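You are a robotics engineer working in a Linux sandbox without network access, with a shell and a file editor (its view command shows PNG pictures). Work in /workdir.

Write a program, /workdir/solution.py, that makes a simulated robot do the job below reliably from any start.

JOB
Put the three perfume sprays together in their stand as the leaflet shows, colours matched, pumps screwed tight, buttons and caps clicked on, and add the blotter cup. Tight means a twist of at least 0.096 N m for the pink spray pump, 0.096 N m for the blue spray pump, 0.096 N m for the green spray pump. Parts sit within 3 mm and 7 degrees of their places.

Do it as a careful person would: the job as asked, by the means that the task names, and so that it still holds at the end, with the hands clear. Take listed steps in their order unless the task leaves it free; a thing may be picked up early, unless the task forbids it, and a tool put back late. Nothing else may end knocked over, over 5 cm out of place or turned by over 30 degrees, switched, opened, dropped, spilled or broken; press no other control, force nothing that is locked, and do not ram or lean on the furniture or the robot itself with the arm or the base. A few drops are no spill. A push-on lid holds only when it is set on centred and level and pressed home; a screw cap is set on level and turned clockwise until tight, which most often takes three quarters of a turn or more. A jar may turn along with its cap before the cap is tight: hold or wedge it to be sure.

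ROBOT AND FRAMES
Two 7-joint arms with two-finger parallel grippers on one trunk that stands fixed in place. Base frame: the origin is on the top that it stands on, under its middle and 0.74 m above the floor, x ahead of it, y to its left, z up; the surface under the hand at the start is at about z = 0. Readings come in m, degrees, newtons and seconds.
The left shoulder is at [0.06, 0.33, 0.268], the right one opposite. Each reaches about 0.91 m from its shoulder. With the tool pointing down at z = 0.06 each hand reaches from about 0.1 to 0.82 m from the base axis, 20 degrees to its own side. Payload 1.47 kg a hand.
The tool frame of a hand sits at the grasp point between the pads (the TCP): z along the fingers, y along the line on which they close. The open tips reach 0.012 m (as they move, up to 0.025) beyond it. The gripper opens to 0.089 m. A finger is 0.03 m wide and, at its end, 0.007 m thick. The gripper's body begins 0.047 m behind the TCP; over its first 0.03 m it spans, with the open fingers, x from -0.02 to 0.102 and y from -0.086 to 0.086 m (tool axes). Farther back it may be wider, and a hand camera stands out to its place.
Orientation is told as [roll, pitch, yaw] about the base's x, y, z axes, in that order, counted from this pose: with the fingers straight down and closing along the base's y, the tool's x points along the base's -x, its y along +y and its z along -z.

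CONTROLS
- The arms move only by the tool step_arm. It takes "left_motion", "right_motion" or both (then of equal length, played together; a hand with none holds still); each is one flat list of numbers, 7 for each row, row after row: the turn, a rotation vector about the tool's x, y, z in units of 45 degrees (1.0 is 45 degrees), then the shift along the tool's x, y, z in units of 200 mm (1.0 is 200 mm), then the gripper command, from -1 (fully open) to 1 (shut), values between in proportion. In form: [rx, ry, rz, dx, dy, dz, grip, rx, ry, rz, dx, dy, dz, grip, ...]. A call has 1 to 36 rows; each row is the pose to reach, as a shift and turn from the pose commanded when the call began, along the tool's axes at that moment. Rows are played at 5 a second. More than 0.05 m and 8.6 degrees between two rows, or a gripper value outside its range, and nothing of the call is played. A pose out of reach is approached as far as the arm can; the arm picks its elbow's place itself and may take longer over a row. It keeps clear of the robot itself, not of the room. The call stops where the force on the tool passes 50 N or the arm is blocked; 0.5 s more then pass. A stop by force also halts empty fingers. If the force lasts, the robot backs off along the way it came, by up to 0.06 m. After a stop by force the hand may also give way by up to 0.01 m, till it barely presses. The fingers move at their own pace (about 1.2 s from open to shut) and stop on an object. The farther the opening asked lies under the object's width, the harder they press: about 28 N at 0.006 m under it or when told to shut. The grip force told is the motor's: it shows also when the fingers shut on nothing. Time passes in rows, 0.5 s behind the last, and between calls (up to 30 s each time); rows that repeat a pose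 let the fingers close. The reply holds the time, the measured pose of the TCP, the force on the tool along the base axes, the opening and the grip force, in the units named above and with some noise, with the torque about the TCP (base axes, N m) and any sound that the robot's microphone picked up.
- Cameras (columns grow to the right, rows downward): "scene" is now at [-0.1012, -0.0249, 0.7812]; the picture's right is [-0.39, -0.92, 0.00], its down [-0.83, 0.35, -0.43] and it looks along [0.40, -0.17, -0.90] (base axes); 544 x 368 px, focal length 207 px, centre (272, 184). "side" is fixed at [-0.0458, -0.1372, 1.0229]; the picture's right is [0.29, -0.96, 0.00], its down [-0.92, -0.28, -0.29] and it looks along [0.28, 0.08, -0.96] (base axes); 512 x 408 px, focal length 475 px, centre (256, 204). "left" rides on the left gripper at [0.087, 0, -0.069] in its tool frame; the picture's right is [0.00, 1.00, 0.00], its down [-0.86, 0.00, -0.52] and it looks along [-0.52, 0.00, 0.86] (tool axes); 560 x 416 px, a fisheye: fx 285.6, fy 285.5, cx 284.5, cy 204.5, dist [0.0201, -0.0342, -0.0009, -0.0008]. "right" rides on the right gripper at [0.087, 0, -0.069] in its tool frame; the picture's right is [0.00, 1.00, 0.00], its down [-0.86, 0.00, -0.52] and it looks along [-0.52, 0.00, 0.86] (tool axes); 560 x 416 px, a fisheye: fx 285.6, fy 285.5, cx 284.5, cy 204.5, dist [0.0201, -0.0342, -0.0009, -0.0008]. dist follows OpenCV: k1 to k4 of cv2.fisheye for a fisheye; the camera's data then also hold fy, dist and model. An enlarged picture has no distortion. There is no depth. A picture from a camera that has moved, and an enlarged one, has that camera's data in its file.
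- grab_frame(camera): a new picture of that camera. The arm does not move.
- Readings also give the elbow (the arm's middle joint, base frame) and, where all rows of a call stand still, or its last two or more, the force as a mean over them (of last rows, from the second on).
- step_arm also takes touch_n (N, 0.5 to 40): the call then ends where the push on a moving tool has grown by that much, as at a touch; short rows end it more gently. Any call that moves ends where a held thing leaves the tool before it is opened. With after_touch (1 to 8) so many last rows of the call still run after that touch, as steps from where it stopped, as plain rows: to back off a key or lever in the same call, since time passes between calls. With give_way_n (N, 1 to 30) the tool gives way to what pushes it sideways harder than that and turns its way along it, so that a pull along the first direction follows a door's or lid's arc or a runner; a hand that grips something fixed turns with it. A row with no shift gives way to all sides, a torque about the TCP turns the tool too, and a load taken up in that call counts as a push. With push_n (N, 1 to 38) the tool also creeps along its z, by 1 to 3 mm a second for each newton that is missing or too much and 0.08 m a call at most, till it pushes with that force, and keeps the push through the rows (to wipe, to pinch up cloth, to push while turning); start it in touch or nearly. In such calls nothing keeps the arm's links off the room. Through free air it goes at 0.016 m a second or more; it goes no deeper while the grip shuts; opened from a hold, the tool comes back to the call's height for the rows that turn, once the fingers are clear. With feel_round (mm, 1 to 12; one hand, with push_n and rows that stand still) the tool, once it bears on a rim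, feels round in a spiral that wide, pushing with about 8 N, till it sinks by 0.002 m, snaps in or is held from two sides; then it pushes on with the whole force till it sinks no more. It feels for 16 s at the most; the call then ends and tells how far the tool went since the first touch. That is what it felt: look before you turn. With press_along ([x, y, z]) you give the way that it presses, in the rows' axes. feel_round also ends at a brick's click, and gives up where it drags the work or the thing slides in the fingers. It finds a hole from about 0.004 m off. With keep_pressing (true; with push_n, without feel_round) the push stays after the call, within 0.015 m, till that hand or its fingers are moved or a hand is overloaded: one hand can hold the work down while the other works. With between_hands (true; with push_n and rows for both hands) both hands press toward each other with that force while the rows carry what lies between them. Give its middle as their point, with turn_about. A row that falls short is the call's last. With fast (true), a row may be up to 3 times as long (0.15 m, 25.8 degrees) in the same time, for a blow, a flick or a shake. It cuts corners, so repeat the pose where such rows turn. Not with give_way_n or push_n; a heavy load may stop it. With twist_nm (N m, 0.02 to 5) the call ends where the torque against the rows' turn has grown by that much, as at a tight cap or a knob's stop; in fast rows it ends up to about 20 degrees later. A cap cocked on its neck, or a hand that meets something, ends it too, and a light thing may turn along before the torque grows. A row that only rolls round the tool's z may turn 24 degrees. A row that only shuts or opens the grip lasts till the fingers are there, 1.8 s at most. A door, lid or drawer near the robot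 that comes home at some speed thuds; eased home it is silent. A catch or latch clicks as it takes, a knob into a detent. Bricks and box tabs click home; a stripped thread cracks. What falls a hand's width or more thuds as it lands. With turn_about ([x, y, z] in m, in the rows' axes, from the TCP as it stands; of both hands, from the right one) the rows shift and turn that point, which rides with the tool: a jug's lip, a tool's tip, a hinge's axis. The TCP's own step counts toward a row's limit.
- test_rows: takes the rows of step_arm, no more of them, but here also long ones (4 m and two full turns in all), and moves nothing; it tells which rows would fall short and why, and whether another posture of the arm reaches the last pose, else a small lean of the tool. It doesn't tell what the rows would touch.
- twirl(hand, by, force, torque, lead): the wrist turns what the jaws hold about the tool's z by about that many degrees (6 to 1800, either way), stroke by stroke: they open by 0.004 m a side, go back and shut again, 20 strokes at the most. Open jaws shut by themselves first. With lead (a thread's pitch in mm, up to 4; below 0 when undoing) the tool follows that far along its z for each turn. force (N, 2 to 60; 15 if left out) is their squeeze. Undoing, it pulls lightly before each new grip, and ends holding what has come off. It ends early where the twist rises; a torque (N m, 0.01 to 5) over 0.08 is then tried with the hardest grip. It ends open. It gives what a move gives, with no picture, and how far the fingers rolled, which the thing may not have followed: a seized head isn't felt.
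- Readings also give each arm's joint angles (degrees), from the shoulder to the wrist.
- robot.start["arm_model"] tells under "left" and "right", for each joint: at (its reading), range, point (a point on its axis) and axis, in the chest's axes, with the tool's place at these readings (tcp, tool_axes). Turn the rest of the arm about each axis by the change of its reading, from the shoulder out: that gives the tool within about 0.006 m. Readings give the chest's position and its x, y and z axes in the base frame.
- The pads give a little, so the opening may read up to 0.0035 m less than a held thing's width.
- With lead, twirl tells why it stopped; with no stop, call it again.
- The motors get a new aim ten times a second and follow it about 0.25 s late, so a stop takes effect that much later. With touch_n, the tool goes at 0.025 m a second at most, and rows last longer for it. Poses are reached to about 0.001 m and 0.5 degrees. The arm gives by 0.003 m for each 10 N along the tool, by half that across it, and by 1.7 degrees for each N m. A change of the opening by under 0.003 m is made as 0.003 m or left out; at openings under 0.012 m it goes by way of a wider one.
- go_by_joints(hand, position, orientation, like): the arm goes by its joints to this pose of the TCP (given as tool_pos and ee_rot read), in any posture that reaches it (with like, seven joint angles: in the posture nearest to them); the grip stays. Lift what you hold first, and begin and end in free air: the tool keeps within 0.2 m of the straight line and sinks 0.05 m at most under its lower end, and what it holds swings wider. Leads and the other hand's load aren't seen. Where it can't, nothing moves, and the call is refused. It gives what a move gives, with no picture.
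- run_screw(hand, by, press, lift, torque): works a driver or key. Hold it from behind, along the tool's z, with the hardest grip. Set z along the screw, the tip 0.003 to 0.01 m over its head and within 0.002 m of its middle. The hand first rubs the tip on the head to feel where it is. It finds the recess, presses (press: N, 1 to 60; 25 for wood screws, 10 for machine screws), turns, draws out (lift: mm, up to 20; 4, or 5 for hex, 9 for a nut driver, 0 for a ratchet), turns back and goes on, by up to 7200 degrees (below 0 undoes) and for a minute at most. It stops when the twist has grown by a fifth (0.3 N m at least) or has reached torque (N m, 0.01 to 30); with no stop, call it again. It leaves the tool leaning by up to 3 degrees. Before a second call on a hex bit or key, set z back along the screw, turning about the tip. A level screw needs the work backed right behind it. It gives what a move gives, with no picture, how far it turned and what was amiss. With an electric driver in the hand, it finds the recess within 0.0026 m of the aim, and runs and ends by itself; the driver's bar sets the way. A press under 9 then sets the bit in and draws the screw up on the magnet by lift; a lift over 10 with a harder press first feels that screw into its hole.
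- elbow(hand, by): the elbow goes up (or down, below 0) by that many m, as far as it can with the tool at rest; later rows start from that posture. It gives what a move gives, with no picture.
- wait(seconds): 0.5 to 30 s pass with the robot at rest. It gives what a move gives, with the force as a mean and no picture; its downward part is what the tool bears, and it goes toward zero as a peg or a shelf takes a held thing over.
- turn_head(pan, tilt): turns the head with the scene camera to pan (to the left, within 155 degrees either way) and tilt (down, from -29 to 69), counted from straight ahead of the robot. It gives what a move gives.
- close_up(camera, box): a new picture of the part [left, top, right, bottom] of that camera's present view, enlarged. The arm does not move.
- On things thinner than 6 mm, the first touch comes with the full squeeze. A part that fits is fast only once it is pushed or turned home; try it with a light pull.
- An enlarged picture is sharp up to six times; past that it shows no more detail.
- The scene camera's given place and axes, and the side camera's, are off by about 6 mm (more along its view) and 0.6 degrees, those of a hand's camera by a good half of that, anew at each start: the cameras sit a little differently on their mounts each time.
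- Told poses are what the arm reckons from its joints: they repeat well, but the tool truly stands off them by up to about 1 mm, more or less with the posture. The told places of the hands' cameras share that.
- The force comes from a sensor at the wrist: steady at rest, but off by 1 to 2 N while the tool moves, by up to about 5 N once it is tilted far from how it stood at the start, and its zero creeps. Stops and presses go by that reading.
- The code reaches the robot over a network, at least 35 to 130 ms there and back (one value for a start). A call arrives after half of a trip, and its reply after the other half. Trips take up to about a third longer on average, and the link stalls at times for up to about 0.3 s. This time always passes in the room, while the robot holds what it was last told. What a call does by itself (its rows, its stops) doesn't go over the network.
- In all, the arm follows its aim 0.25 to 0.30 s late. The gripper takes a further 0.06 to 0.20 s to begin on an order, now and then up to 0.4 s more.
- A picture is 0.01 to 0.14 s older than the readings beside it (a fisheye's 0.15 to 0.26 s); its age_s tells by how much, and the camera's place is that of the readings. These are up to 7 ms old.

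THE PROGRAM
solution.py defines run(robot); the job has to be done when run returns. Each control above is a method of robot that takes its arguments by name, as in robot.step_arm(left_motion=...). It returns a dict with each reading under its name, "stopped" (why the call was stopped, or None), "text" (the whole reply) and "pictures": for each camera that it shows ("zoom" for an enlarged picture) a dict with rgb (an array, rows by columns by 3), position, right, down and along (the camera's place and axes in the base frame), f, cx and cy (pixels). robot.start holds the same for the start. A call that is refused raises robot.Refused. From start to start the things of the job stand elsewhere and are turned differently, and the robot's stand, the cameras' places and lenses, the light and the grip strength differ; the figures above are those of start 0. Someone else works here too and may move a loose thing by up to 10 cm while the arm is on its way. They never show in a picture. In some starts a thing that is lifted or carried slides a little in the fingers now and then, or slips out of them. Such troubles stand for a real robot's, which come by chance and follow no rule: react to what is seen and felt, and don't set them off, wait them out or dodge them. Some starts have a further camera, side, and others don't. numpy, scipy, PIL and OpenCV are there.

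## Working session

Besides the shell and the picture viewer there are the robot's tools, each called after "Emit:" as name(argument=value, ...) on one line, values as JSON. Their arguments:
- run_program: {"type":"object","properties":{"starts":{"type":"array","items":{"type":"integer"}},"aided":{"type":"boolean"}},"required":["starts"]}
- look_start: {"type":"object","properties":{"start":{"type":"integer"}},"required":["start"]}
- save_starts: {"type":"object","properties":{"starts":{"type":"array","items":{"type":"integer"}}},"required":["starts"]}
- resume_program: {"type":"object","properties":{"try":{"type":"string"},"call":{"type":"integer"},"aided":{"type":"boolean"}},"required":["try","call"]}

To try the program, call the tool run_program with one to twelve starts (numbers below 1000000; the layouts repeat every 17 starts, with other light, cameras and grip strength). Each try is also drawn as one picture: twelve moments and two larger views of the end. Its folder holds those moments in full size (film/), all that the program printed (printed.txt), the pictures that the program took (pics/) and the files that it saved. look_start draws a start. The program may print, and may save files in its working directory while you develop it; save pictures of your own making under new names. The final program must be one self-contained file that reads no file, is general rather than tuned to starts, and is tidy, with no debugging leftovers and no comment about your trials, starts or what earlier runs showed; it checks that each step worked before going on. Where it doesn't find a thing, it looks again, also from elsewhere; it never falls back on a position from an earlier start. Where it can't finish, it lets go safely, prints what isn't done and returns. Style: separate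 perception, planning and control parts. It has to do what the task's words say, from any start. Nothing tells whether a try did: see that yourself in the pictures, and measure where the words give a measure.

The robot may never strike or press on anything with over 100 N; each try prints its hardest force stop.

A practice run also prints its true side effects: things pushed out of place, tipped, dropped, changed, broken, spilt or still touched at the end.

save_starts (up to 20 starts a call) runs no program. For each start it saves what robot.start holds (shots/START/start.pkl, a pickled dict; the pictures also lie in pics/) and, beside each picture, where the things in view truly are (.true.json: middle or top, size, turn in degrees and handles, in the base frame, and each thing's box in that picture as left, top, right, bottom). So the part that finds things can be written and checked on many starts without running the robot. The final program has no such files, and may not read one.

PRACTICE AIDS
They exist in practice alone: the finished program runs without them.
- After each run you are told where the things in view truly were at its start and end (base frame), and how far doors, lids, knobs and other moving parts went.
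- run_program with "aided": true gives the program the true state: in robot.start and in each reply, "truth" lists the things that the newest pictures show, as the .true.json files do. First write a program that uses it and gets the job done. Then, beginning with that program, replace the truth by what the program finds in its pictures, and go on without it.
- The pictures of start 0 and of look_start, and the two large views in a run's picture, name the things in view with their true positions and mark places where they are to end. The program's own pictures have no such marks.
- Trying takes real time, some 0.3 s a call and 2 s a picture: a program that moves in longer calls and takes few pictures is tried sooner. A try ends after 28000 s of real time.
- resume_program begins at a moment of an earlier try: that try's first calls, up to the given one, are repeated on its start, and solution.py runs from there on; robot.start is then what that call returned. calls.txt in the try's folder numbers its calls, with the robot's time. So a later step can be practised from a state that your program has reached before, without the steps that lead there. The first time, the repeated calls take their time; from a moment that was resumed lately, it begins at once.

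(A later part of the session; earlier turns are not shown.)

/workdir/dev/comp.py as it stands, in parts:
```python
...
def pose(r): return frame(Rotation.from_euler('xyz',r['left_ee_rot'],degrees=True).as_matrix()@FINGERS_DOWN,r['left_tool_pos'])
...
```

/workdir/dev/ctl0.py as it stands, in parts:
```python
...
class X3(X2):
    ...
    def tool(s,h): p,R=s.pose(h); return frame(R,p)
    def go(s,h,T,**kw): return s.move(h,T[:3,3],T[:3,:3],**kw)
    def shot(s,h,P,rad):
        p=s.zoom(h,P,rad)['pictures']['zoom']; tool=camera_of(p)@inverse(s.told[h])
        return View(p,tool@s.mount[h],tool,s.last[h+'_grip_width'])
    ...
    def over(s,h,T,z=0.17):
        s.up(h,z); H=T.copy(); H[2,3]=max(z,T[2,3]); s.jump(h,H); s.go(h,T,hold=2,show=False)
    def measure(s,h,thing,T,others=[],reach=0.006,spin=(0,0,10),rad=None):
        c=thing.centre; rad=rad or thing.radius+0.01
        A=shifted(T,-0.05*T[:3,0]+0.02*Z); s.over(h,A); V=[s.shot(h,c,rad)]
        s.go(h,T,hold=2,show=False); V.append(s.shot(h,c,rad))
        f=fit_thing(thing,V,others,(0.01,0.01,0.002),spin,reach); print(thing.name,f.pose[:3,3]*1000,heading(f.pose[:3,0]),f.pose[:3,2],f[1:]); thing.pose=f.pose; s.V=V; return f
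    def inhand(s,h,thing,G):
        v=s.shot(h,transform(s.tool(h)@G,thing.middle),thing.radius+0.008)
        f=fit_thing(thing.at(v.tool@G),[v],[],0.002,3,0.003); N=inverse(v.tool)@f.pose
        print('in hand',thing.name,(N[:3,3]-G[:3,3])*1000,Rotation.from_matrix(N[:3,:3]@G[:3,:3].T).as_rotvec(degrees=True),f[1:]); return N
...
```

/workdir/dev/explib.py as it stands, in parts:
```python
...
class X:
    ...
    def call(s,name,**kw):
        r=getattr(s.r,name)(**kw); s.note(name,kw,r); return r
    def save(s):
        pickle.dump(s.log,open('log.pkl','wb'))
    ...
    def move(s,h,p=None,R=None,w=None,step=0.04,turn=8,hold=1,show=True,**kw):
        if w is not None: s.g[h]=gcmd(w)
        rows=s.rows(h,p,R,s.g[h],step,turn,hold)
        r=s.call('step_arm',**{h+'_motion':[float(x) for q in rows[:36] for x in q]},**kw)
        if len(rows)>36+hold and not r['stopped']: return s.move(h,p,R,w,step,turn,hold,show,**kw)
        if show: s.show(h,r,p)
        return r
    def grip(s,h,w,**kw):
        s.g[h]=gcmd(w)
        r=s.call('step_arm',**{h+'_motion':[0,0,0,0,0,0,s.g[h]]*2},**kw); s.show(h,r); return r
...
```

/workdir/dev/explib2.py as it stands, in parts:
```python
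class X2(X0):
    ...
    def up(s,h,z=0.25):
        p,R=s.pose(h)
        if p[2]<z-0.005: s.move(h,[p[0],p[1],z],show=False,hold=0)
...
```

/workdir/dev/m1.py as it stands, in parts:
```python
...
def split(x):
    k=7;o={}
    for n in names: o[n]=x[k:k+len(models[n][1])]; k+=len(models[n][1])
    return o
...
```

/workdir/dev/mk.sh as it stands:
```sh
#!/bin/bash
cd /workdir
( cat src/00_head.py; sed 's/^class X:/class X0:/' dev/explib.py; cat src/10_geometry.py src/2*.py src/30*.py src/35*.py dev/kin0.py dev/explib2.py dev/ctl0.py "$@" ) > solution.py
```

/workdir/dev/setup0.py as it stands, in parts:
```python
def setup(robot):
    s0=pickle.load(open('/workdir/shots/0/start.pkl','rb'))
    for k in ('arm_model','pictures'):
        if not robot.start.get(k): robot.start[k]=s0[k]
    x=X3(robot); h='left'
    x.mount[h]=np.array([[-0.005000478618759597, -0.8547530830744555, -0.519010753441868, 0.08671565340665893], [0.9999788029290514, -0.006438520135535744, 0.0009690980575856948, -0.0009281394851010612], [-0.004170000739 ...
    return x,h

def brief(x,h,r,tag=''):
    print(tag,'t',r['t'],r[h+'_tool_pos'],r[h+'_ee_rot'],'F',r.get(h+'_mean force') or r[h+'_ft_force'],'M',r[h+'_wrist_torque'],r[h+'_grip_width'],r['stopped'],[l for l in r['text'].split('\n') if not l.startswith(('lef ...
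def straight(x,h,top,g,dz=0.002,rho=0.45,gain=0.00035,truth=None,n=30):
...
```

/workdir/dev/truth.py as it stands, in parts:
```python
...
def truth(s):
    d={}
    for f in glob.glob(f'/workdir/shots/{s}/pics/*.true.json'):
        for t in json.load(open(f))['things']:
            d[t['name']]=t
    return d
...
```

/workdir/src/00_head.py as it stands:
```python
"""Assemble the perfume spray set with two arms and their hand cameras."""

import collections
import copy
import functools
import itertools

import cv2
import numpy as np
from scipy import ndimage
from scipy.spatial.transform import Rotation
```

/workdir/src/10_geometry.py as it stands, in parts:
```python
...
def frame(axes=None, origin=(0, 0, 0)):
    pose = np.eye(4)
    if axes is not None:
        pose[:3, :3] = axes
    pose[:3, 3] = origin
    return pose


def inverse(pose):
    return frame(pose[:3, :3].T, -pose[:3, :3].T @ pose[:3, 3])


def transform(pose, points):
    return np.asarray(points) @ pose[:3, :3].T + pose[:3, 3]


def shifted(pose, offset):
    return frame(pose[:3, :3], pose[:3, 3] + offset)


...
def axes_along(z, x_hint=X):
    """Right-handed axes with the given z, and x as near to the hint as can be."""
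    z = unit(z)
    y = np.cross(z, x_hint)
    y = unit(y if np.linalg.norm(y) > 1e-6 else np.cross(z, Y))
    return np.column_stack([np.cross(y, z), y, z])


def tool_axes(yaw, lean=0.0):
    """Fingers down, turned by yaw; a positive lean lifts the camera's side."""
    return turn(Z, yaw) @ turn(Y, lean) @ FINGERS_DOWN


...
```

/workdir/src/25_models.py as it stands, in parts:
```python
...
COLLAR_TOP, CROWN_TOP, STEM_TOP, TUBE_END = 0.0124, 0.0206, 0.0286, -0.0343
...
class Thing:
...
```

Emit:
resume_program(try="009_start0", call=196, aided=true)

```text
start 0: the program ran to its end; ended at 329 s after 21 calls; force stops 0; side effects: none; picture: runs/011_start0/film.png
truly, at the start (base frame, m): marble perfume stand middle [0.264, -0.039, 0.014], turned -91.0 degrees; pink perfume bottle middle [0.17, 0.154, 0.031], turned -72.0 degrees; blue perfume bottle middle [0.189, 0.094, 0.031], turned 40.0 degrees; green perfume bottle middle [0.359, 0.218, 0.031], turned 145.0 degrees; blotter cup middle [0.155, -0.216, 0.042], turned 121.0 degrees; pink spray pump middle [0.391, -0.346, 0.012], turned 102.0 degrees; pink spray button middle [0.436, -0.032, 0.007], turned 153.0 degrees; pink spray cap middle [0.386, 0.026, 0.014], turned 84.0 degrees; blue spray pump middle [0.165, 0.019, 0.012], turned 129.0 degrees; blue spray button middle [0.186, -0.17, 0.007], turned -105.0 degrees; blue spray cap middle [0.153, 0.252, 0.014], turned 29.0 degrees; green spray pump middle [0.184, -0.286, 0.012], turned 33.0 degrees; green spray button middle [0.307, -0.391, 0.007], turned 161.0 degrees; green spray cap middle [0.454, 0.251, 0.014], turned -77.0 degrees; perfume spray leaflet middle [0.571, -0.009, 0.133], turned -86.0 degrees; pump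 holder middle [0.328, -0.25, 0.025], turned -87.0 degrees
truly, at the end (base frame, m): marble perfume stand middle [0.264, -0.039, 0.014], turned -91.0 degrees; pink perfume bottle middle [0.17, 0.154, 0.031], turned -72.0 degrees; blue perfume bottle middle [0.264, -0.008, 0.043], turned -91.0 degrees; green perfume bottle middle [0.359, 0.218, 0.031], turned 145.0 degrees; blotter cup middle [0.156, -0.217, 0.042], turned 121.0 degrees; pink spray pump middle [0.391, -0.346, 0.012], turned 102.0 degrees; pink spray button middle [0.436, -0.032, 0.007], turned 153.0 degrees; pink spray cap middle [0.386, 0.026, 0.014], turned 84.0 degrees; blue spray pump middle [0.264, -0.008, 0.062], turned 1.0 degrees; blue spray button middle [0.264, -0.008, 0.092], turned -73.0 degrees; blue spray cap middle [0.153, 0.252, 0.014], turned 29.0 degrees; green spray pump middle [0.184, -0.286, 0.012], turned 33.0 degrees; green spray button middle [0.307, -0.391, 0.007], turned 161.0 degrees; green spray cap middle [0.454, 0.251, 0.014], turned -77.0 degrees; pump holder middle [0.328, -0.25, 0.025], turned -87.0 degrees; yellow eyeshadow pan middle [0.306, -0.434, 0.008], turned -90.0 degrees
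1 t 304.7 l [0.2634, -0.0083, 0.1397] [0.2, -0.2, 179.8] F [0.0, -0.3, -0.1] M [0.04, 0.0, -0.01] w 0.0399 0.2 J [56, -7, 3, 140, 1, 47, 58]  
2 t 306.3 l [0.2636, -0.0073, 0.1397] [0.2, -0.2, 179.8] F [-0.1, -0.3, 0.1] M [0.03, -0.01, -0.01] w 0.0 22.2 J [56, -7, 2, 140, 1, 47, 58]  
3 t 307.5 l [0.2635, -0.0089, 0.1319] [-0.3, 0.0, -179.7] F [0.1, 0.2, 0.3] M [-0.03, 0.02, 0.0] w 0.0 22.9 J [56, -6, 3, 140, 0, 46, 59]  
4 t 309.6 l [0.2645, -0.0088, 0.1279] [-0.3, 0.0, -179.6] F [-0.1, -0.2, 0.5] M [0.01, 0.01, -0.01] w 0.0 21.8 J [56, -5, 3, 141, 0, 45, 59] stopped in row 8 (left hand): the force on the tool changed by as much as was asked; the commanded pose now lies on the row's line, as far along as the tool got 
0 cmd [-0.5  0.8 -2. ] moved [-0.8 -0.3 -0.2] F [-0.7  0.6  3.7] []
1 cmd [-0.6  2.  -4. ] moved [-0.4 -0.1 -0.3] F [-1.  -1.2  6.3] []
2 cmd [-1.2  2.4 -6. ] moved [-0.9  0.1 -0.4] F [-1.1 -1.5  8. ] []
3 cmd [-1.4  2.6 -8. ] moved [-0.9  0.1 -0.5] F [-1.7  0.2 12.1] []
4 cmd [ -1.8   3.3 -10. ] moved [-0.8 -0.4 -0.6] F [-2.3  1.3 15.9] []
5 cmd [ -2.5   4.8 -12. ] moved [-1.1  0.  -0.7] F [-1.8 -1.  17.9] []
6 cmd [ -2.9   5.3 -14. ] moved [-1.1 -0.1 -1. ] F [-2.4  0.1 21.7] []
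7 cmd [ -3.4   6.1 -16. ] moved [-1.1  0.1 -1.3] F [-2.3 -0.4 24.4] []
8 cmd [ -3.9   6.7 -18. ] moved [-0.8 -0.1 -1.7] F [-3.1  0.4 27.8] []
9 cmd [ -4.9   7.7 -20. ] moved [-1.2  0.5 -5.3] F [ 0.4 -3.  22.8] ['heard: snap']
10 cmd [ -4.4   7.  -22. ] moved [-1.1  0.3 -5.4] F [-1.5  0.3 28.3] []
11 cmd [ -4.6   7.7 -24. ] moved [-1.   0.3 -5.4] F [-2.3  1.6 31. ] []
12 cmd [ -5.2   8.9 -26. ] moved [-1.1  0.3 -5.5] F [-2.5  1.1 33.9] []
13 cmd [ -5.7   9.8 -28. ] moved [-1.1  0.4 -5.5] F [-2.4  0.3 36.6] []
 t 327.6 [0.2649, -0.0086, 0.1279] [-0.2, 0.1, 179.9] F [-0.1, 0.2, -0.4] M [-0.02, -0.01, -0.01] 0.0 None []
20 t 328.8 l [0.2631, -0.0078, 0.1394] [0.2, -0.2, 179.9] F [0.3, -0.6, -0.2] M [0.09, 0.06, 0.0] w 0.03 0.0 J [56, -7, 3, 140, 1, 46, 58]  
{'name': 'blue spray button', 'centre': [0.264, -0.008, 0.092], 'size': [0.013, 0.013, 0.013], 'yaw': -73.0, 'tilt': 0, 'foot_top_z': [0.085, 0.098]}
```

```bash
cd /workdir && cut -c1-200 runs/011_start0/printed.txt | head -14
```

```text
1 t 304.7 l [0.2634, -0.0083, 0.1397] [0.2, -0.2, 179.8] F [0.0, -0.3, -0.1] M [0.04, 0.0, -0.01] w 0.0399 0.2 J [56, -7, 3, 140, 1, 47, 58]  
2 t 306.3 l [0.2636, -0.0073, 0.1397] [0.2, -0.2, 179.8] F [-0.1, -0.3, 0.1] M [0.03, -0.01, -0.01] w 0.0 22.2 J [56, -7, 2, 140, 1, 47, 58]  
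3 t 307.5 l [0.2635, -0.0089, 0.1319] [-0.3, 0.0, -179.7] F [0.1, 0.2, 0.3] M [-0.03, 0.02, 0.0] w 0.0 22.9 J [56, -6, 3, 140, 0, 46, 59]  
4 t 309.6 l [0.2645, -0.0088, 0.1279] [-0.3, 0.0, -179.6] F [-0.1, -0.2, 0.5] M [0.01, 0.01, -0.01] w 0.0 21.8 J [56, -5, 3, 141, 0, 45, 59] stopped in row 8 (left hand): the force on the tool changed
0 cmd [-0.5  0.8 -2. ] moved [-0.8 -0.3 -0.2] F [-0.7  0.6  3.7] []
1 cmd [-0.6  2.  -4. ] moved [-0.4 -0.1 -0.3] F [-1.  -1.2  6.3] []
2 cmd [-1.2  2.4 -6. ] moved [-0.9  0.1 -0.4] F [-1.1 -1.5  8. ] []
3 cmd [-1.4  2.6 -8. ] moved [-0.9  0.1 -0.5] F [-1.7  0.2 12.1] []
4 cmd [ -1.8   3.3 -10. ] moved [-0.8 -0.4 -0.6] F [-2.3  1.3 15.9] []
5 cmd [ -2.5   4.8 -12. ] moved [-1.1  0.  -0.7] F [-1.8 -1.  17.9] []
6 cmd [ -2.9   5.3 -14. ] moved [-1.1 -0.1 -1. ] F [-2.4  0.1 21.7] []
7 cmd [ -3.4   6.1 -16. ] moved [-1.1  0.1 -1.3] F [-2.3 -0.4 24.4] []
8 cmd [ -3.9   6.7 -18. ] moved [-0.8 -0.1 -1.7] F [-3.1  0.4 27.8] []
9 cmd [ -4.9   7.7 -20. ] moved [-1.2  0.5 -5.3] F [ 0.4 -3.  22.8] ['heard: snap']
```

```bash
cd /workdir
cat > dev/e8.py <<'EOF'
def run(robot):
    x,h=setup(robot)
    try:
        p=Thing('pump','blue',frame(None,[.2638,-.0083,.0646]))
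        x.grip(h,0.04); x.up(h,0.17)
        def seat(G,z): return frame(axes_along(Z,(tool_axes(180)@G[:3,:3])[:,0]),transform(p.pose,[0,0,z]))@inverse(G)
        u=Thing('cap','pink',frame(None,[.386,.026,0])); yaw=180; tipz=0.012
        T=frame(tool_axes(yaw),u.pose[:3,3]+[0,0,0.0255+tipz])
        x.measure(h,u,shifted(T,[0,0,.03]),reach=0.003,spin=(0,0,0))
        T=frame(tool_axes(yaw),u.pose[:3,3]*[1,1,0]+[0,0,0.025+tipz]); x.go(h,T,hold=2,step=0.01); G=inverse(x.tool(h))@frame(None,u.pose[:3,3]*[1,1,0])
        x.grip(h,0.016); x.go(h,shifted(T,[0,0,0.1]),hold=2)
        x.over(h,seat(G,STEM_TOP+0.025)); 
        for off in (0.003,0.002,0.001,0):
            x.go(h,shifted(seat(G,0.04),[off,0,0]),hold=2,show=False); x.go(h,shifted(seat(G,0.037),[off,0,0]),hold=2,show=False)
            r=x.go(h,shifted(seat(G,0.008),[off,0,0]),step=0.002,hold=0,touch_n=4,show=False); print('cap off',off,transform(inverse(p.pose),(x.tool(h)@G)[:3,3])*1000,r['left_ft_force'])
        x.grip(h,0.034); x.move(h,x.pose(h)[0]+[0,0,0.025],hold=2); x.shot(h,transform(p.pose,[0,0,0.03]),0.025); print(x.truth['pink spray cap']); x.grip(h,0.0)
        x.move(h,[.2638,-.0083,0.120],tool_axes(180),step=0.001,hold=0,touch_n=2)
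        straight(x,h,40,1)
        x.move(h,[.2638,-.0083,0.15],tool_axes(180),w=0.03,hold=2); x.shot(h,transform(p.pose,[0,0,0.03]),0.025); print(x.truth['pink spray cap'])
    finally:
        x.save()
EOF
dev/mk.sh dev/setup0.py dev/e8.py; tail -3 runs/011_start0/calls.txt
```

```text
215 327.6 s step_arm
216 328.8 s step_arm
217 328.8 s close_up
```

Emit:
resume_program(try="011_start0", call=216, aided=true)

```text
start 0: the program ran to its end; ended at 395 s after 46 calls; force stops 0; side effects: none; picture: runs/012_start0/film.png
truly, at the start (base frame, m): marble perfume stand middle [0.264, -0.039, 0.014], turned -91.0 degrees; pink perfume bottle middle [0.17, 0.154, 0.031], turned -72.0 degrees; blue perfume bottle middle [0.189, 0.094, 0.031], turned 40.0 degrees; green perfume bottle middle [0.359, 0.218, 0.031], turned 145.0 degrees; blotter cup middle [0.155, -0.216, 0.042], turned 121.0 degrees; pink spray pump middle [0.391, -0.346, 0.012], turned 102.0 degrees; pink spray button middle [0.436, -0.032, 0.007], turned 153.0 degrees; pink spray cap middle [0.386, 0.026, 0.014], turned 84.0 degrees; blue spray pump middle [0.165, 0.019, 0.012], turned 129.0 degrees; blue spray button middle [0.186, -0.17, 0.007], turned -105.0 degrees; blue spray cap middle [0.153, 0.252, 0.014], turned 29.0 degrees; green spray pump middle [0.184, -0.286, 0.012], turned 33.0 degrees; green spray button middle [0.307, -0.391, 0.007], turned 161.0 degrees; green spray cap middle [0.454, 0.251, 0.014], turned -77.0 degrees; perfume spray leaflet middle [0.571, -0.009, 0.133], turned -86.0 degrees; pump holder middle [0.328, -0.25, 0.025], turned -87.0 degrees
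truly, at the end (base frame, m): marble perfume stand middle [0.264, -0.039, 0.014], turned -91.0 degrees; pink perfume bottle middle [0.17, 0.154, 0.031], turned -72.0 degrees; blue perfume bottle middle [0.264, -0.008, 0.043], turned -91.0 degrees; green perfume bottle middle [0.359, 0.218, 0.031], turned 145.0 degrees; blotter cup middle [0.156, -0.217, 0.042], turned 121.0 degrees; pink spray pump middle [0.391, -0.346, 0.012], turned 102.0 degrees; pink spray button middle [0.436, -0.032, 0.007], turned 153.0 degrees; pink spray cap middle [0.264, -0.008, 0.091], turned 83.0 degrees; blue spray pump middle [0.264, -0.008, 0.062], turned 1.0 degrees; blue spray button middle [0.264, -0.008, 0.092], turned -73.0 degrees; blue spray cap middle [0.153, 0.252, 0.014], turned 29.0 degrees; green spray pump middle [0.184, -0.286, 0.012], turned 33.0 degrees; green spray button middle [0.307, -0.391, 0.007], turned 161.0 degrees; green spray cap middle [0.454, 0.251, 0.014], turned -77.0 degrees; pump holder middle [0.328, -0.25, 0.025], turned -87.0 degrees; yellow eyeshadow pan middle [0.306, -0.434, 0.008], turned -90.0 degrees
-0.1, -179.9] F [0.4, 0.0, -0.2] M [0.0, 0.05, -0.02] w 0.024 26.9 J [45, 3, -2, 130, 0, 48, 43]  
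cap off 0.003 [ 3.0317  0.2203 12.9975] [-0.3, 0.2, 0.8]
cap off 0.002 [ 2.3262 -0.9314 13.2082] [0.3, -0.4, 0.2]
cap off 0.001 [ 1.6918 -0.1504 12.7992] [0.1, -0.1, 0.2]
cap off 0 [-0.3353  0.2886 20.9981] [0.2, -0.1, 0.7]
26 t 369.4 l [0.263, -0.0075, 0.1225] [0.3, -0.2, 179.8] F [0.3, 0.1, 0.2] M [-0.01, 0.04, -0.01] w 0.0339 0.1 J [54, -5, 4, 142, 1, 43, 58]  
27 t 370.6 l [0.2637, -0.0073, 0.1474] [0.3, -0.2, 179.8] F [0.0, 0.0, -0.3] M [0.0, -0.01, -0.01] w 0.0339 0.0 J [54, -8, 4, 140, 1, 48, 58]  
{'name': 'pink spray cap', 'centre': [0.264, -0.008, 0.091], 'size': [0.024, 0.024, 0.027], 'yaw': 83.0, 'tilt': 0, 'foot_top_z': [0.077, 0.104]}
29 t 372.2 l [0.263, -0.007, 0.1472] [0.3, -0.2, 179.8] F [0.1, 0.0, -0.2] M [0.0, 0.02, 0.0] w 0.0 22.6 J [54, -8, 4, 140, 1, 48, 58]  
30 t 377.2 l [0.2639, -0.0081, 0.1287] [0.3, -0.2, -179.7] F [0.0, 0.1, 0.9] M [0.01, 0.01, 0.0] w 0.0 22.1 J [54, -6, 5, 141, 1, 44, 58] stopped in row 22 (left hand): the force on the tool changed by as much as was asked; the commanded pose now lies on the row's line, as far along as the tool got 
0 cmd [-0.5  0.8 -2. ] moved [-0.2 -0.1 -0.1] F [0.4 0.8 3.8] []
1 cmd [-0.6  1.9 -4. ] moved [-0.2 -0.2 -0.2] F [-1.   0.6  7.3] []
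2 cmd [-1.3  3.  -6. ] moved [-0.2 -0.1 -0.3] F [-0.8 -0.2 10.2] []
3 cmd [-1.9  3.8 -8. ] moved [-0.3  0.1 -0.3] F [-0.7 -1.1 12.9] []
4 cmd [ -2.4   4.1 -10. ] moved [-0.3  0.1 -0.4] F [-1.3 -0.1 15.4] []
5 cmd [ -3.1   4.8 -12. ] moved [-0.3  0.  -0.4] F [-0.9  1.  18.9] []
6 cmd [ -3.7   5.9 -14. ] moved [-0.4  0.1 -0.5] F [-0.8  0.5 21.8] []
7 cmd [ -4.2   6.8 -16. ] moved [-0.4  0.1 -0.5] F [-0.   1.4 25.2] []
8 cmd [ -4.4   8.  -18. ] moved [-0.5  0.3 -0.5] F [-0.5 -1.3 27.5] []
9 cmd [ -4.7   8.1 -20. ] moved [-0.4  0.1 -0.4] F [-0.9  2.  32.2] []
10 cmd [ -5.2   9.5 -22. ] moved [-0.5  0.3 -0.4] F [-1.4 -0.2 34.8] []
11 cmd [ -5.8  10.  -24. ] moved [-0.5  0.3 -0.4] F [-0.8  0.4 38.2] []
12 cmd [ -6.2  10.7 -26. ] moved [-0.5  0.2 -0.5] F [-1.7  2.2 42.5] []
 t 394.0 [0.2636, -0.0087, 0.1288] [0.0, 0.1, -179.8] F [-0.1, 0.3, 0.8] M [-0.03, 0.01, -0.02] 0.0 None []
45 t 395.2 l [0.264, -0.0082, 0.1504] [0.0, 0.1, -179.7] F [0.3, 0.3, 0.2] M [-0.05, 0.06, -0.01] w 0.03 0.0 J [53, -8, 6, 140, 1, 48, 58]  
{'name': 'pink spray cap', 'centre': [0.264, -0.008, 0.091], 'size': [0.024, 0.024, 0.027], 'yaw': 83.0, 'tilt': 0, 'foot_top_z': [0.077, 0.104]}
```

```bash
cd /workdir && cut -c1-200 runs/012_start0/printed.txt | head -24 | tail -19
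cat > dev/e9.py <<'EOF'
def run(robot):
    x,h=setup(robot)
    try:
        p=Thing('pump','blue',frame(None,[.2638,-.0083,.0646]))
        x.move(h,[.2638,-.0083,0.132],tool_axes(180),hold=2)
        x.grip(h,0.04); x.up(h,0.17)
        def seat(G,z): return frame(axes_along(Z,(tool_axes(180)@G[:3,:3])[:,0]),transform(p.pose,[0,0,z]))@inverse(G)
        u=Thing('button','pink',frame(None,[.436,-.032,0])); yaw=180; tipz=0.003
        T=frame(tool_axes(yaw),u.pose[:3,3]+[0,0,0.0255+tipz])
        x.measure(h,u,shifted(T,[0,0,.03]),reach=0.003,spin=(0,0,0))
        T=frame(tool_axes(yaw),u.pose[:3,3]*[1,1,0]+[0,0,0.025+tipz]); x.go(h,T,hold=2,step=0.01); G=inverse(x.tool(h))@frame(None,u.pose[:3,3]*[1,1,0])
        x.grip(h,0.0); x.go(h,shifted(T,[0,0,0.1]),hold=2); G=x.inhand(h,u,G)
        x.over(h,seat(G,STEM_TOP+0.025)); 
        for ox,oy in ((0,0),(.6,0),(1.2,0),(1.8,0),(2.4,0),(-.6,0),(-1.2,0),(-1.8,0),(-2.4,0),(0,.6),(0,1.2),(0,1.8),(0,-.6),(0,-1.2),(0,-1.8)):
            off=np.array([ox,oy,0])/1000
            x.go(h,shifted(seat(G,0.033),off),hold=2,show=False); x.go(h,shifted(seat(G,0.031),off),hold=2,show=False); a=transform(inverse(p.pose),(x.tool(h)@G)[:3,3])*1000
            r=x.go(h,shifted(seat(G,0.02),off),step=0.001,hold=0,touch_n=3,show=False); print('off',ox,oy,a.round(1),(transform(inverse(p.pose),(x.tool(h)@G)[:3,3])*1000).round(1),r['left_ft_force'])
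        x.up(h,0.17); x.over(h,shifted(T,[0,0,0.001])); x.grip(h,0.04)
        T=frame(tool_axes(180),transform(p.pose,[0,0,0.002+0.025])); x.over(h,T)
        for tq in (0.16,0.2,0.26,0.33,0.42,0.55):
            r=x.call('twirl',hand=h,by=90,force=20,torque=tq,lead=2); brief(x,h,r,tq); x.shot(h,transform(p.pose,[0,0,0.01]),0.03); print(x.truth['blue spray pump']['yaw'],x.truth['blue perfume bottle']['yaw'],x.truth['marble perfume stand']['yaw'])
            if 'heard' in r['text']: break
    finally:
        x.save()
EOF
dev/mk.sh dev/setup0.py dev/e9.py
```

```text
cap off 0.003 [ 3.0317  0.2203 12.9975] [-0.3, 0.2, 0.8]
cap off 0.002 [ 2.3262 -0.9314 13.2082] [0.3, -0.4, 0.2]
cap off 0.001 [ 1.6918 -0.1504 12.7992] [0.1, -0.1, 0.2]
cap off 0 [-0.3353  0.2886 20.9981] [0.2, -0.1, 0.7]
26 t 369.4 l [0.263, -0.0075, 0.1225] [0.3, -0.2, 179.8] F [0.3, 0.1, 0.2] M [-0.01, 0.04, -0.01] w 0.0339 0.1 J [54, -5, 4, 142, 1, 43, 58]  
27 t 370.6 l [0.2637, -0.0073, 0.1474] [0.3, -0.2, 179.8] F [0.0, 0.0, -0.3] M [0.0, -0.01, -0.01] w 0.0339 0.0 J [54, -8, 4, 140, 1, 48, 58]  
{'name': 'pink spray cap', 'centre': [0.264, -0.008, 0.091], 'size': [0.024, 0.024, 0.027], 'yaw': 83.0, 'tilt': 0, 'foot_top_z': [0.077, 0.104]}
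29 t 372.2 l [0.263, -0.007, 0.1472] [0.3, -0.2, 179.8] F [0.1, 0.0, -0.2] M [0.0, 0.02, 0.0] w 0.0 22.6 J [54, -8, 4, 140, 1, 48, 58]  
30 t 377.2 l [0.2639, -0.0081, 0.1287] [0.3, -0.2, -179.7] F [0.0, 0.1, 0.9] M [0.01, 0.01, 0.0] w 0.0 22.1 J [54, -6, 5, 141, 1, 44, 58] stopped in row 22 (left hand): the force on the tool changed b
0 cmd [-0.5  0.8 -2. ] moved [-0.2 -0.1 -0.1] F [0.4 0.8 3.8] []
1 cmd [-0.6  1.9 -4. ] moved [-0.2 -0.2 -0.2] F [-1.   0.6  7.3] []
2 cmd [-1.3  3.  -6. ] moved [-0.2 -0.1 -0.3] F [-0.8 -0.2 10.2] []
3 cmd [-1.9  3.8 -8. ] moved [-0.3  0.1 -0.3] F [-0.7 -1.1 12.9] []
4 cmd [ -2.4   4.1 -10. ] moved [-0.3  0.1 -0.4] F [-1.3 -0.1 15.4] []
5 cmd [ -3.1   4.8 -12. ] moved [-0.3  0.  -0.4] F [-0.9  1.  18.9] []
6 cmd [ -3.7   5.9 -14. ] moved [-0.4  0.1 -0.5] F [-0.8  0.5 21.8] []
7 cmd [ -4.2   6.8 -16. ] moved [-0.4  0.1 -0.5] F [-0.   1.4 25.2] []
8 cmd [ -4.4   8.  -18. ] moved [-0.5  0.3 -0.5] F [-0.5 -1.3 27.5] []
9 cmd [ -4.7   8.1 -20. ] moved [-0.4  0.1 -0.4] F [-0.9  2.  32.2] []
```

Emit:
resume_program(try="008_start0", call=116, aided=true)

```text
start 0: the program ran to its end; ended at 396 s after 79 calls; force stops 0; side effects: none; picture: runs/013_start0/film.png
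truly, at the start (base frame, m): marble perfume stand middle [0.264, -0.039, 0.014], turned -91.0 degrees; pink perfume bottle middle [0.17, 0.154, 0.031], turned -72.0 degrees; blue perfume bottle middle [0.189, 0.094, 0.031], turned 40.0 degrees; green perfume bottle middle [0.359, 0.218, 0.031], turned 145.0 degrees; blotter cup middle [0.155, -0.216, 0.042], turned 121.0 degrees; pink spray pump middle [0.391, -0.346, 0.012], turned 102.0 degrees; pink spray button middle [0.436, -0.032, 0.007], turned 153.0 degrees; pink spray cap middle [0.386, 0.026, 0.014], turned 84.0 degrees; blue spray pump middle [0.165, 0.019, 0.012], turned 129.0 degrees; blue spray button middle [0.186, -0.17, 0.007], turned -105.0 degrees; blue spray cap middle [0.153, 0.252, 0.014], turned 29.0 degrees; green spray pump middle [0.184, -0.286, 0.012], turned 33.0 degrees; green spray button middle [0.307, -0.391, 0.007], turned 161.0 degrees; green spray cap middle [0.454, 0.251, 0.014], turned -77.0 degrees; perfume spray leaflet middle [0.571, -0.009, 0.133], turned -86.0 degrees; pump holder middle [0.328, -0.25, 0.025], turned -87.0 degrees
truly, at the end (base frame, m): marble perfume stand middle [0.264, -0.039, 0.014], turned -91.0 degrees; pink perfume bottle middle [0.17, 0.154, 0.031], turned -72.0 degrees; blue perfume bottle middle [0.264, -0.008, 0.043], turned -92.0 degrees; green perfume bottle middle [0.359, 0.218, 0.031], turned 145.0 degrees; blotter cup middle [0.155, -0.216, 0.042], turned 121.0 degrees; pink spray pump middle [0.391, -0.346, 0.012], turned 102.0 degrees; pink spray button middle [0.404, 0.05, 0.007], turned 148.0 degrees; pink spray cap middle [0.386, 0.026, 0.014], turned 84.0 degrees; blue spray pump middle [0.264, -0.008, 0.062], turned -7.0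 degrees; blue spray button middle [0.186, -0.17, 0.007], turned -105.0 degrees; blue spray cap middle [0.153, 0.252, 0.014], turned 29.0 degrees; green spray pump middle [0.184, -0.286, 0.012], turned 33.0 degrees; green spray button middle [0.307, -0.391, 0.007], turned 161.0 degrees; green spray cap middle [0.454, 0.251, 0.014], turned -77.0 degrees; pump holder middle [0.328, -0.25, 0.025], turned -87.0 degrees; yellow eyeshadow pan middle [0.306, -0.434, 0.008], turned -90.0 degrees
 -0.2 31.5] [-0.4 -0.2 23. ] [-0.3, -0.1, 0.5]
off 0.6 0 [ 0.9  0.  31.5] [ 1.  -0.1 23.4] [0.4, -0.1, 0.3]
off 1.2 0 [ 1.5 -0.3 31. ] [ 1.  -0.4 22.9] [-0.2, 0.2, 0.8]
off 1.8 0 [ 1.8  0.3 30.2] [ 1.8 -0.2 23.2] [-0.2, 0.1, 1.0]
off 2.4 0 [ 2.3  0.2 31.2] [ 2.5  0.1 22.9] [0.3, -0.1, 0.9]
off -0.6 0 [-0.3  0.7 31. ] [-0.6 -0.2 22.9] [-0.3, 0.3, 0.8]
off -1.2 0 [-0.6 -0.1 31.1] [-1.4 -0.7 23.4] [0.5, 0.0, 0.3]
off -1.8 0 [-1.7 -0.1 30.7] [-2.  -0.2 23. ] [0.2, 0.3, 0.5]
off -2.4 0 [-2.6 -0.1 30.6] [-2.3 -0.1 22.9] [0.3, -0.6, 0.7]
off 0 0.6 [ 0.3 -0.5 30.6] [-0.3  0.5 22.9] [0.1, 0.1, 0.4]
off 0 1.2 [ 0.9  1.6 30.8] [ 0.4  0.9 22.7] [-0.1, 0.6, 0.1]
off 0 1.8 [-0.4  1.8 31.2] [ 0.4  1.5 23. ] [-0.1, 0.1, 0.5]
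off 0 -0.6 [-0.3 -0.1 31.4] [ 0.3 -0.7 23.1] [0.1, -0.2, 0.3]
off 0 -1.2 [ 0.4 -1.4 30.9] [ 0.5 -1.5 23.1] [-0.3, -0.1, 0.5]
off 0 -1.8 [-0.2 -1.8 30.8] [ 0.2 -1.6 23.3] [0.2, 0.3, 0.4]
64 t 317.4 l [0.4373, -0.0327, 0.0295] [-0.1, 0.0, 179.9] F [-0.2, -0.1, 0.0] M [0.02, -0.04, -0.01] w 0.0399 0.1 J [44, 27, 0, 116, 0, 37, 44]  
0.16 t 333.4 [0.2643, -0.0088, 0.0928] [0.0, 0.0, 171.8] F [-0.1, -0.06, 0.02] M [-0.01, -0.04, -0.01] 0.0357 the twist at the wrist rose to the torque asked for ['fingers rolled: 2.0', 'strokes: 2', 'stopped: the twist at the wrist rose to the torque asked for']
-5.0 -90.0 -91.0
0.2 t 345.4 [0.2644, -0.0087, 0.0928] [0.0, 0.1, 162.8] F [0.26, -0.14, 0.08] M [0.02, -0.01, -0.01] 0.036 the twist at the wrist rose to the torque asked for ['fingers rolled: 2.0', 'strokes: 2', 'stopped: the twist at the wrist rose to the torque asked for']
-3.0 -89.0 -91.0
0.26 t 359.3 [0.2643, -0.0086, 0.0926] [0.1, 0.2, 137.5] F [0.16, -0.15, -0.06] M [0.0, 0.05, -0.01] 0.0363 the twist at the wrist rose to the torque asked for ['fingers rolled: 20.0', 'strokes: 2', 'stopped: the twist at the wrist rose to the torque asked for']
-5.0 -90.0 -91.0
0.33 t 371.5 [0.2645, -0.0089, 0.0925] [0.1, 0.3, 123.7] F [-0.06, 0.29, 0.0] M [-0.04, -0.01, -0.01] 0.036 the twist at the wrist rose to the torque asked for ['fingers rolled: 8.0', 'strokes: 2', 'stopped: the twist at the wrist rose to the torque asked for']
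-3.0 -89.0 -91.0
0.42 t 380.7 [0.2639, -0.0084, 0.0922] [-0.1, 0.2, 33.4] F [0.2, 0.13, -0.06] M [-0.01, 0.0, -0.02] 0.0369 None ['fingers rolled: 90.0', 'strokes: 2']
-7.0 -92.0 -91.0
0.55 t 396.3 [0.264, -0.0085, 0.0917] [-0.5, 0.3, 4.2] F [0.3, 0.21, 0.2] M [0.01, 0.05, -0.01] 0.036 None ['fingers rolled: 90.0', 'strokes: 2']
-7.0 -92.0 -91.0
```

```bash
cd /workdir && cut -c1-200 runs/013_start0/printed.txt | grep -E "^off|in hand|pink"
```

```text
pink button [436.6829 -32.1859   1.1888] 3.5567996174288567e-13 [-0.  0.  1.] (np.float64(0.4785714285714286), 140)
in hand pink button [-0.  0. -0.] [0. 0. 0.] (0.0, 0)
off 0 0 [ 0.7 -0.2 31.5] [-0.4 -0.2 23. ] [-0.3, -0.1, 0.5]
off 0.6 0 [ 0.9  0.  31.5] [ 1.  -0.1 23.4] [0.4, -0.1, 0.3]
off 1.2 0 [ 1.5 -0.3 31. ] [ 1.  -0.4 22.9] [-0.2, 0.2, 0.8]
off 1.8 0 [ 1.8  0.3 30.2] [ 1.8 -0.2 23.2] [-0.2, 0.1, 1.0]
off 2.4 0 [ 2.3  0.2 31.2] [ 2.5  0.1 22.9] [0.3, -0.1, 0.9]
off -0.6 0 [-0.3  0.7 31. ] [-0.6 -0.2 22.9] [-0.3, 0.3, 0.8]
off -1.2 0 [-0.6 -0.1 31.1] [-1.4 -0.7 23.4] [0.5, 0.0, 0.3]
off -1.8 0 [-1.7 -0.1 30.7] [-2.  -0.2 23. ] [0.2, 0.3, 0.5]
off -2.4 0 [-2.6 -0.1 30.6] [-2.3 -0.1 22.9] [0.3, -0.6, 0.7]
off 0 0.6 [ 0.3 -0.5 30.6] [-0.3  0.5 22.9] [0.1, 0.1, 0.4]
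off 0 1.2 [ 0.9  1.6 30.8] [ 0.4  0.9 22.7] [-0.1, 0.6, 0.1]
off 0 1.8 [-0.4  1.8 31.2] [ 0.4  1.5 23. ] [-0.1, 0.1, 0.5]
off 0 -0.6 [-0.3 -0.1 31.4] [ 0.3 -0.7 23.1] [0.1, -0.2, 0.3]
off 0 -1.2 [ 0.4 -1.4 30.9] [ 0.5 -1.5 23.1] [-0.3, -0.1, 0.5]
off 0 -1.8 [-0.2 -1.8 30.8] [ 0.2 -1.6 23.3] [0.2, 0.3, 0.4]
```

```bash
cd /workdir && python3 - <<'EOF'
import pickle
log=pickle.load(open('/workdir/runs/012_start0/log.pkl','rb'))
for i,(n,kw,r) in enumerate(log[12:28],12):
    if n!='step_arm': continue
    t=[t for t in r['truth'] if t['name']=='pink spray cap']
    print(i,r['left_tool_pos'],r['left_ft_force'],r['left_grip_width'],(r['stopped'] or '')[:60],[l for l in r['text'].split('\n') if not l.startswith(('left','right','t:','chest','head p','stopped'))],t and (t[0]['centre'],t[0]['foot_top_z']))
EOF
sed -i "s/u=Thing('button','pink',frame(None,\[.436,-.032,0\]))/u=Thing('button','pink',frame(None,[.404,.05,0]))/; s/for tq in (0.16,0.2,0.26,0.33,0.42,0.55)/for tq in ()/; s/    x.move(h,\[.2638,-.0083,0.132\],tool_axes(180),hold=2)/    pass/" dev/e9.py; dev/mk.sh dev/setup0.py dev/e9.py; sed -n '124,130p' runs/013_start0/calls.txt
```

```text
13 [0.2642, -0.0071, 0.1551] [0.5, -0.2, -0.3] 0.024  [] ([0.263, -0.007, 0.131], [0.118, 0.145])
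14 [0.266, -0.0082, 0.1415] [0.4, 0.1, -0.1] 0.024  [] ([0.265, -0.008, 0.118], [0.104, 0.131])
15 [0.2657, -0.0079, 0.1385] [0.2, -0.1, -0.1] 0.024  [] ([0.265, -0.008, 0.115], [0.101, 0.128])
16 [0.2663, -0.0077, 0.1146] [-0.3, 0.2, 0.8] 0.024 stopped in row 14 (left hand): the force on the tool changed [] ([0.265, -0.008, 0.091], [0.077, 0.104])
17 [0.2659, -0.0075, 0.1418] [0.4, 0.1, 0.0] 0.024  [] ([0.265, -0.008, 0.118], [0.104, 0.132])
18 [0.2649, -0.0076, 0.1383] [0.1, -0.1, 0.1] 0.024  [] ([0.264, -0.008, 0.114], [0.101, 0.128])
19 [0.2654, -0.0084, 0.1148] [0.3, -0.4, 0.2] 0.024 stopped in row 15 (left hand): the force on the tool changed [] ([0.264, -0.009, 0.091], [0.077, 0.104])
20 [0.2638, -0.0078, 0.1413] [0.3, -0.5, -0.1] 0.024  [] ([0.263, -0.008, 0.117], [0.104, 0.131])
21 [0.2638, -0.0077, 0.1391] [0.1, -0.2, -0.2] 0.024  [] ([0.263, -0.008, 0.115], [0.102, 0.129])
22 [0.2649, -0.008, 0.1144] [0.1, -0.1, 0.2] 0.024 stopped in row 15 (left hand): the force on the tool changed [] ([0.264, -0.008, 0.091], [0.077, 0.104])
23 [0.2629, -0.0076, 0.1421] [0.2, 0.2, 0.3] 0.024  [] ([0.262, -0.008, 0.118], [0.105, 0.132])
24 [0.2632, -0.0081, 0.1384] [0.3, 0.0, -0.1] 0.024  [] ([0.262, -0.008, 0.115], [0.101, 0.128])
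25 [0.263, -0.0075, 0.1226] [0.2, -0.1, 0.7] 0.024 stopped in row 10 (left hand): the force on the tool changed [] ([0.262, -0.008, 0.099], [0.085, 0.112])
26 [0.263, -0.0075, 0.1225] [0.3, 0.1, 0.2] 0.0339  [] ([0.264, -0.008, 0.091], [0.077, 0.104])
27 [0.2637, -0.0073, 0.1474] [0.0, 0.0, -0.3] 0.0339  [] ([0.264, -0.008, 0.091], [0.077, 0.104])
124 223.3 s close_up
125 225.1 s step_arm
126 226.7 s step_arm
127 228.3 s step_arm
128 228.4 s close_up
129 229.4 s step_arm
130 230.8 s go_by_joints
```

Emit:
resume_program(try="013_start0", call=128, aided=true)

```text
start 0: the program ran to its end; ended at 339 s after 66 calls; force stops 0; side effects: none; picture: runs/014_start0/film.png
truly, at the start (base frame, m): marble perfume stand middle [0.264, -0.039, 0.014], turned -91.0 degrees; pink perfume bottle middle [0.17, 0.154, 0.031], turned -72.0 degrees; blue perfume bottle middle [0.189, 0.094, 0.031], turned 40.0 degrees; green perfume bottle middle [0.359, 0.218, 0.031], turned 145.0 degrees; blotter cup middle [0.155, -0.216, 0.042], turned 121.0 degrees; pink spray pump middle [0.391, -0.346, 0.012], turned 102.0 degrees; pink spray button middle [0.436, -0.032, 0.007], turned 153.0 degrees; pink spray cap middle [0.386, 0.026, 0.014], turned 84.0 degrees; blue spray pump middle [0.165, 0.019, 0.012], turned 129.0 degrees; blue spray button middle [0.186, -0.17, 0.007], turned -105.0 degrees; blue spray cap middle [0.153, 0.252, 0.014], turned 29.0 degrees; green spray pump middle [0.184, -0.286, 0.012], turned 33.0 degrees; green spray button middle [0.307, -0.391, 0.007], turned 161.0 degrees; green spray cap middle [0.454, 0.251, 0.014], turned -77.0 degrees; perfume spray leaflet middle [0.571, -0.009, 0.133], turned -86.0 degrees; pump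 holder middle [0.328, -0.25, 0.025], turned -87.0 degrees
truly, at the end (base frame, m): marble perfume stand middle [0.264, -0.039, 0.014], turned -91.0 degrees; pink perfume bottle middle [0.17, 0.154, 0.031], turned -72.0 degrees; blue perfume bottle middle [0.264, -0.008, 0.043], turned -92.0 degrees; green perfume bottle middle [0.359, 0.218, 0.031], turned 145.0 degrees; blotter cup middle [0.155, -0.216, 0.042], turned 121.0 degrees; pink spray pump middle [0.391, -0.346, 0.012], turned 102.0 degrees; pink spray button middle [0.404, 0.05, 0.007], turned 148.0 degrees; pink spray cap middle [0.366, 0.041, 0.012], turned 12.0 degrees; blue spray pump middle [0.264, -0.008, 0.062], turned -1.0 degrees; blue spray button middle [0.186, -0.17, 0.007], turned -105.0 degrees; blue spray cap middle [0.153, 0.252, 0.014], turned 29.0 degrees; green spray pump middle [0.184, -0.286, 0.012], turned 33.0 degrees; green spray button middle [0.307, -0.391, 0.007], turned 161.0 degrees; green spray cap middle [0.454, 0.251, 0.014], turned -77.0 degrees; pump holder middle [0.328, -0.25, 0.025], turned -87.0 degrees; yellow eyeshadow pan middle [0.306, -0.434, 0.008], turned -90.0 degrees
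1 t 230.2 l [0.4386, -0.0303, 0.1266] [0.1, -1.0, -179.8] F [0.1, -0.2, 0.0] M [0.02, 0.0, -0.01] w 0.0399 0.0 J [42, 17, 1, 112, 0, 51, 43]  
pink button [404.5074  50.1616   0.5018] -6.856452784308035e-12 [-0.  0.  1.] (np.float64(0.9785714285714285), 140)
8 t 237.5 l [0.4054, 0.0503, 0.03] [0.4, -0.3, -180.0] F [0.8, 0.7, 3.4] M [0.0, 0.09, -0.02] w 0.0423 0.1 J [38, 16, 1, 134, 0, 30, 39]  
9 t 243.4 l [0.4049, 0.0506, 0.0297] [0.5, -0.3, -179.9] F [0.6, 0.2, 3.7] M [0.02, 0.07, -0.02] w 0.0273 20.3 J [37, 16, 1, 134, 0, 30, 38]  
10 t 245.0 l [0.4035, 0.0495, 0.1266] [-0.3, 0.4, -179.9] F [0.2, -0.2, 0.1] M [0.03, 0.03, -0.01] w 0.0273 20.9 J [38, 3, 2, 131, -1, 46, 40]  
in hand pink button [ 0. -0.  0.] [-0.  0. -0.] (np.float64(0.0), 70)
off 0 0 [-0.3 -0.1 30.9] [ 0.5  0.4 20. ] [-0.2, 0.0, 0.3]
off 0.6 0 [-0.3  0.2 31.1] [ 1.1  0.1 20.2] [0.1, 0.1, 0.4]
off 1.2 0 [ 1.  -0.  30.7] [ 1.8 -0.1 20. ] [0.0, -0.1, 0.1]
off 1.8 0 [ 1.1 -0.2 31.9] [ 1.8 -0.  19.4] [0.3, -0.3, 0.2]
off 2.4 0 [ 2.3  0.3 31.3] [ 2.9  0.1 20. ] [-0.1, -0.2, -0.1]
off -0.6 0 [ 0.   0.4 30.9] [-0.9 -0.4 20. ] [0.1, 0.0, 0.0]
off -1.2 0 [-1.1  0.3 30.5] [-2.   0.4 20.2] [-0.1, -0.2, -0.2]
off -1.8 0 [-1.5 -0.  30.7] [-1.5  0.2 19.9] [0.1, 0.0, 0.2]
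off -2.4 0 [-2.4  0.3 30.5] [-2.4 -0.3 19.7] [-0.2, 0.0, 0.1]
off 0 0.6 [-0.1  0.8 30.9] [ 0.2  0.4 20.1] [0.2, -0.1, 0.0]
off 0 1.2 [ 0.   1.5 31.3] [ 0.1  1.1 19.6] [-0.1, 0.0, 0.1]
off 0 1.8 [-0.5  1.2 31. ] [ 0.5  1.7 20. ] [0.2, 0.2, 0.1]
off 0 -0.6 [ 0.2 -0.4 31.5] [ 0.1 -0.6 19.5] [0.0, 0.3, 0.2]
off 0 -1.2 [-0.2 -1.2 30.8] [ 0.4 -1.2 20. ] [-0.5, -0.2, -0.2]
off 0 -1.8 [ 0.3 -1.8 31. ] [-0.3 -1.8 20.1] [0.0, 0.4, -0.1]
63 t 334.7 l [0.4052, 0.051, 0.0288] [-0.1, 0.1, -180.0] F [-0.1, 0.2, 0.0] M [-0.03, -0.02, -0.01] w 0.0399 0.0 J [38, 16, 1, 134, -1, 30, 40]
```

```bash
cd /workdir && cut -c1-200 runs/014_start0/printed.txt | grep -E "^off|in hand|pink" | head -4
```

```text
pink button [404.5074  50.1616   0.5018] -6.856452784308035e-12 [-0.  0.  1.] (np.float64(0.9785714285714285), 140)
in hand pink button [ 0. -0.  0.] [-0.  0. -0.] (np.float64(0.0), 70)
off 0 0 [-0.3 -0.1 30.9] [ 0.5  0.4 20. ] [-0.2, 0.0, 0.3]
off 0.6 0 [-0.3  0.2 31.1] [ 1.1  0.1 20.2] [0.1, 0.1, 0.4]
```

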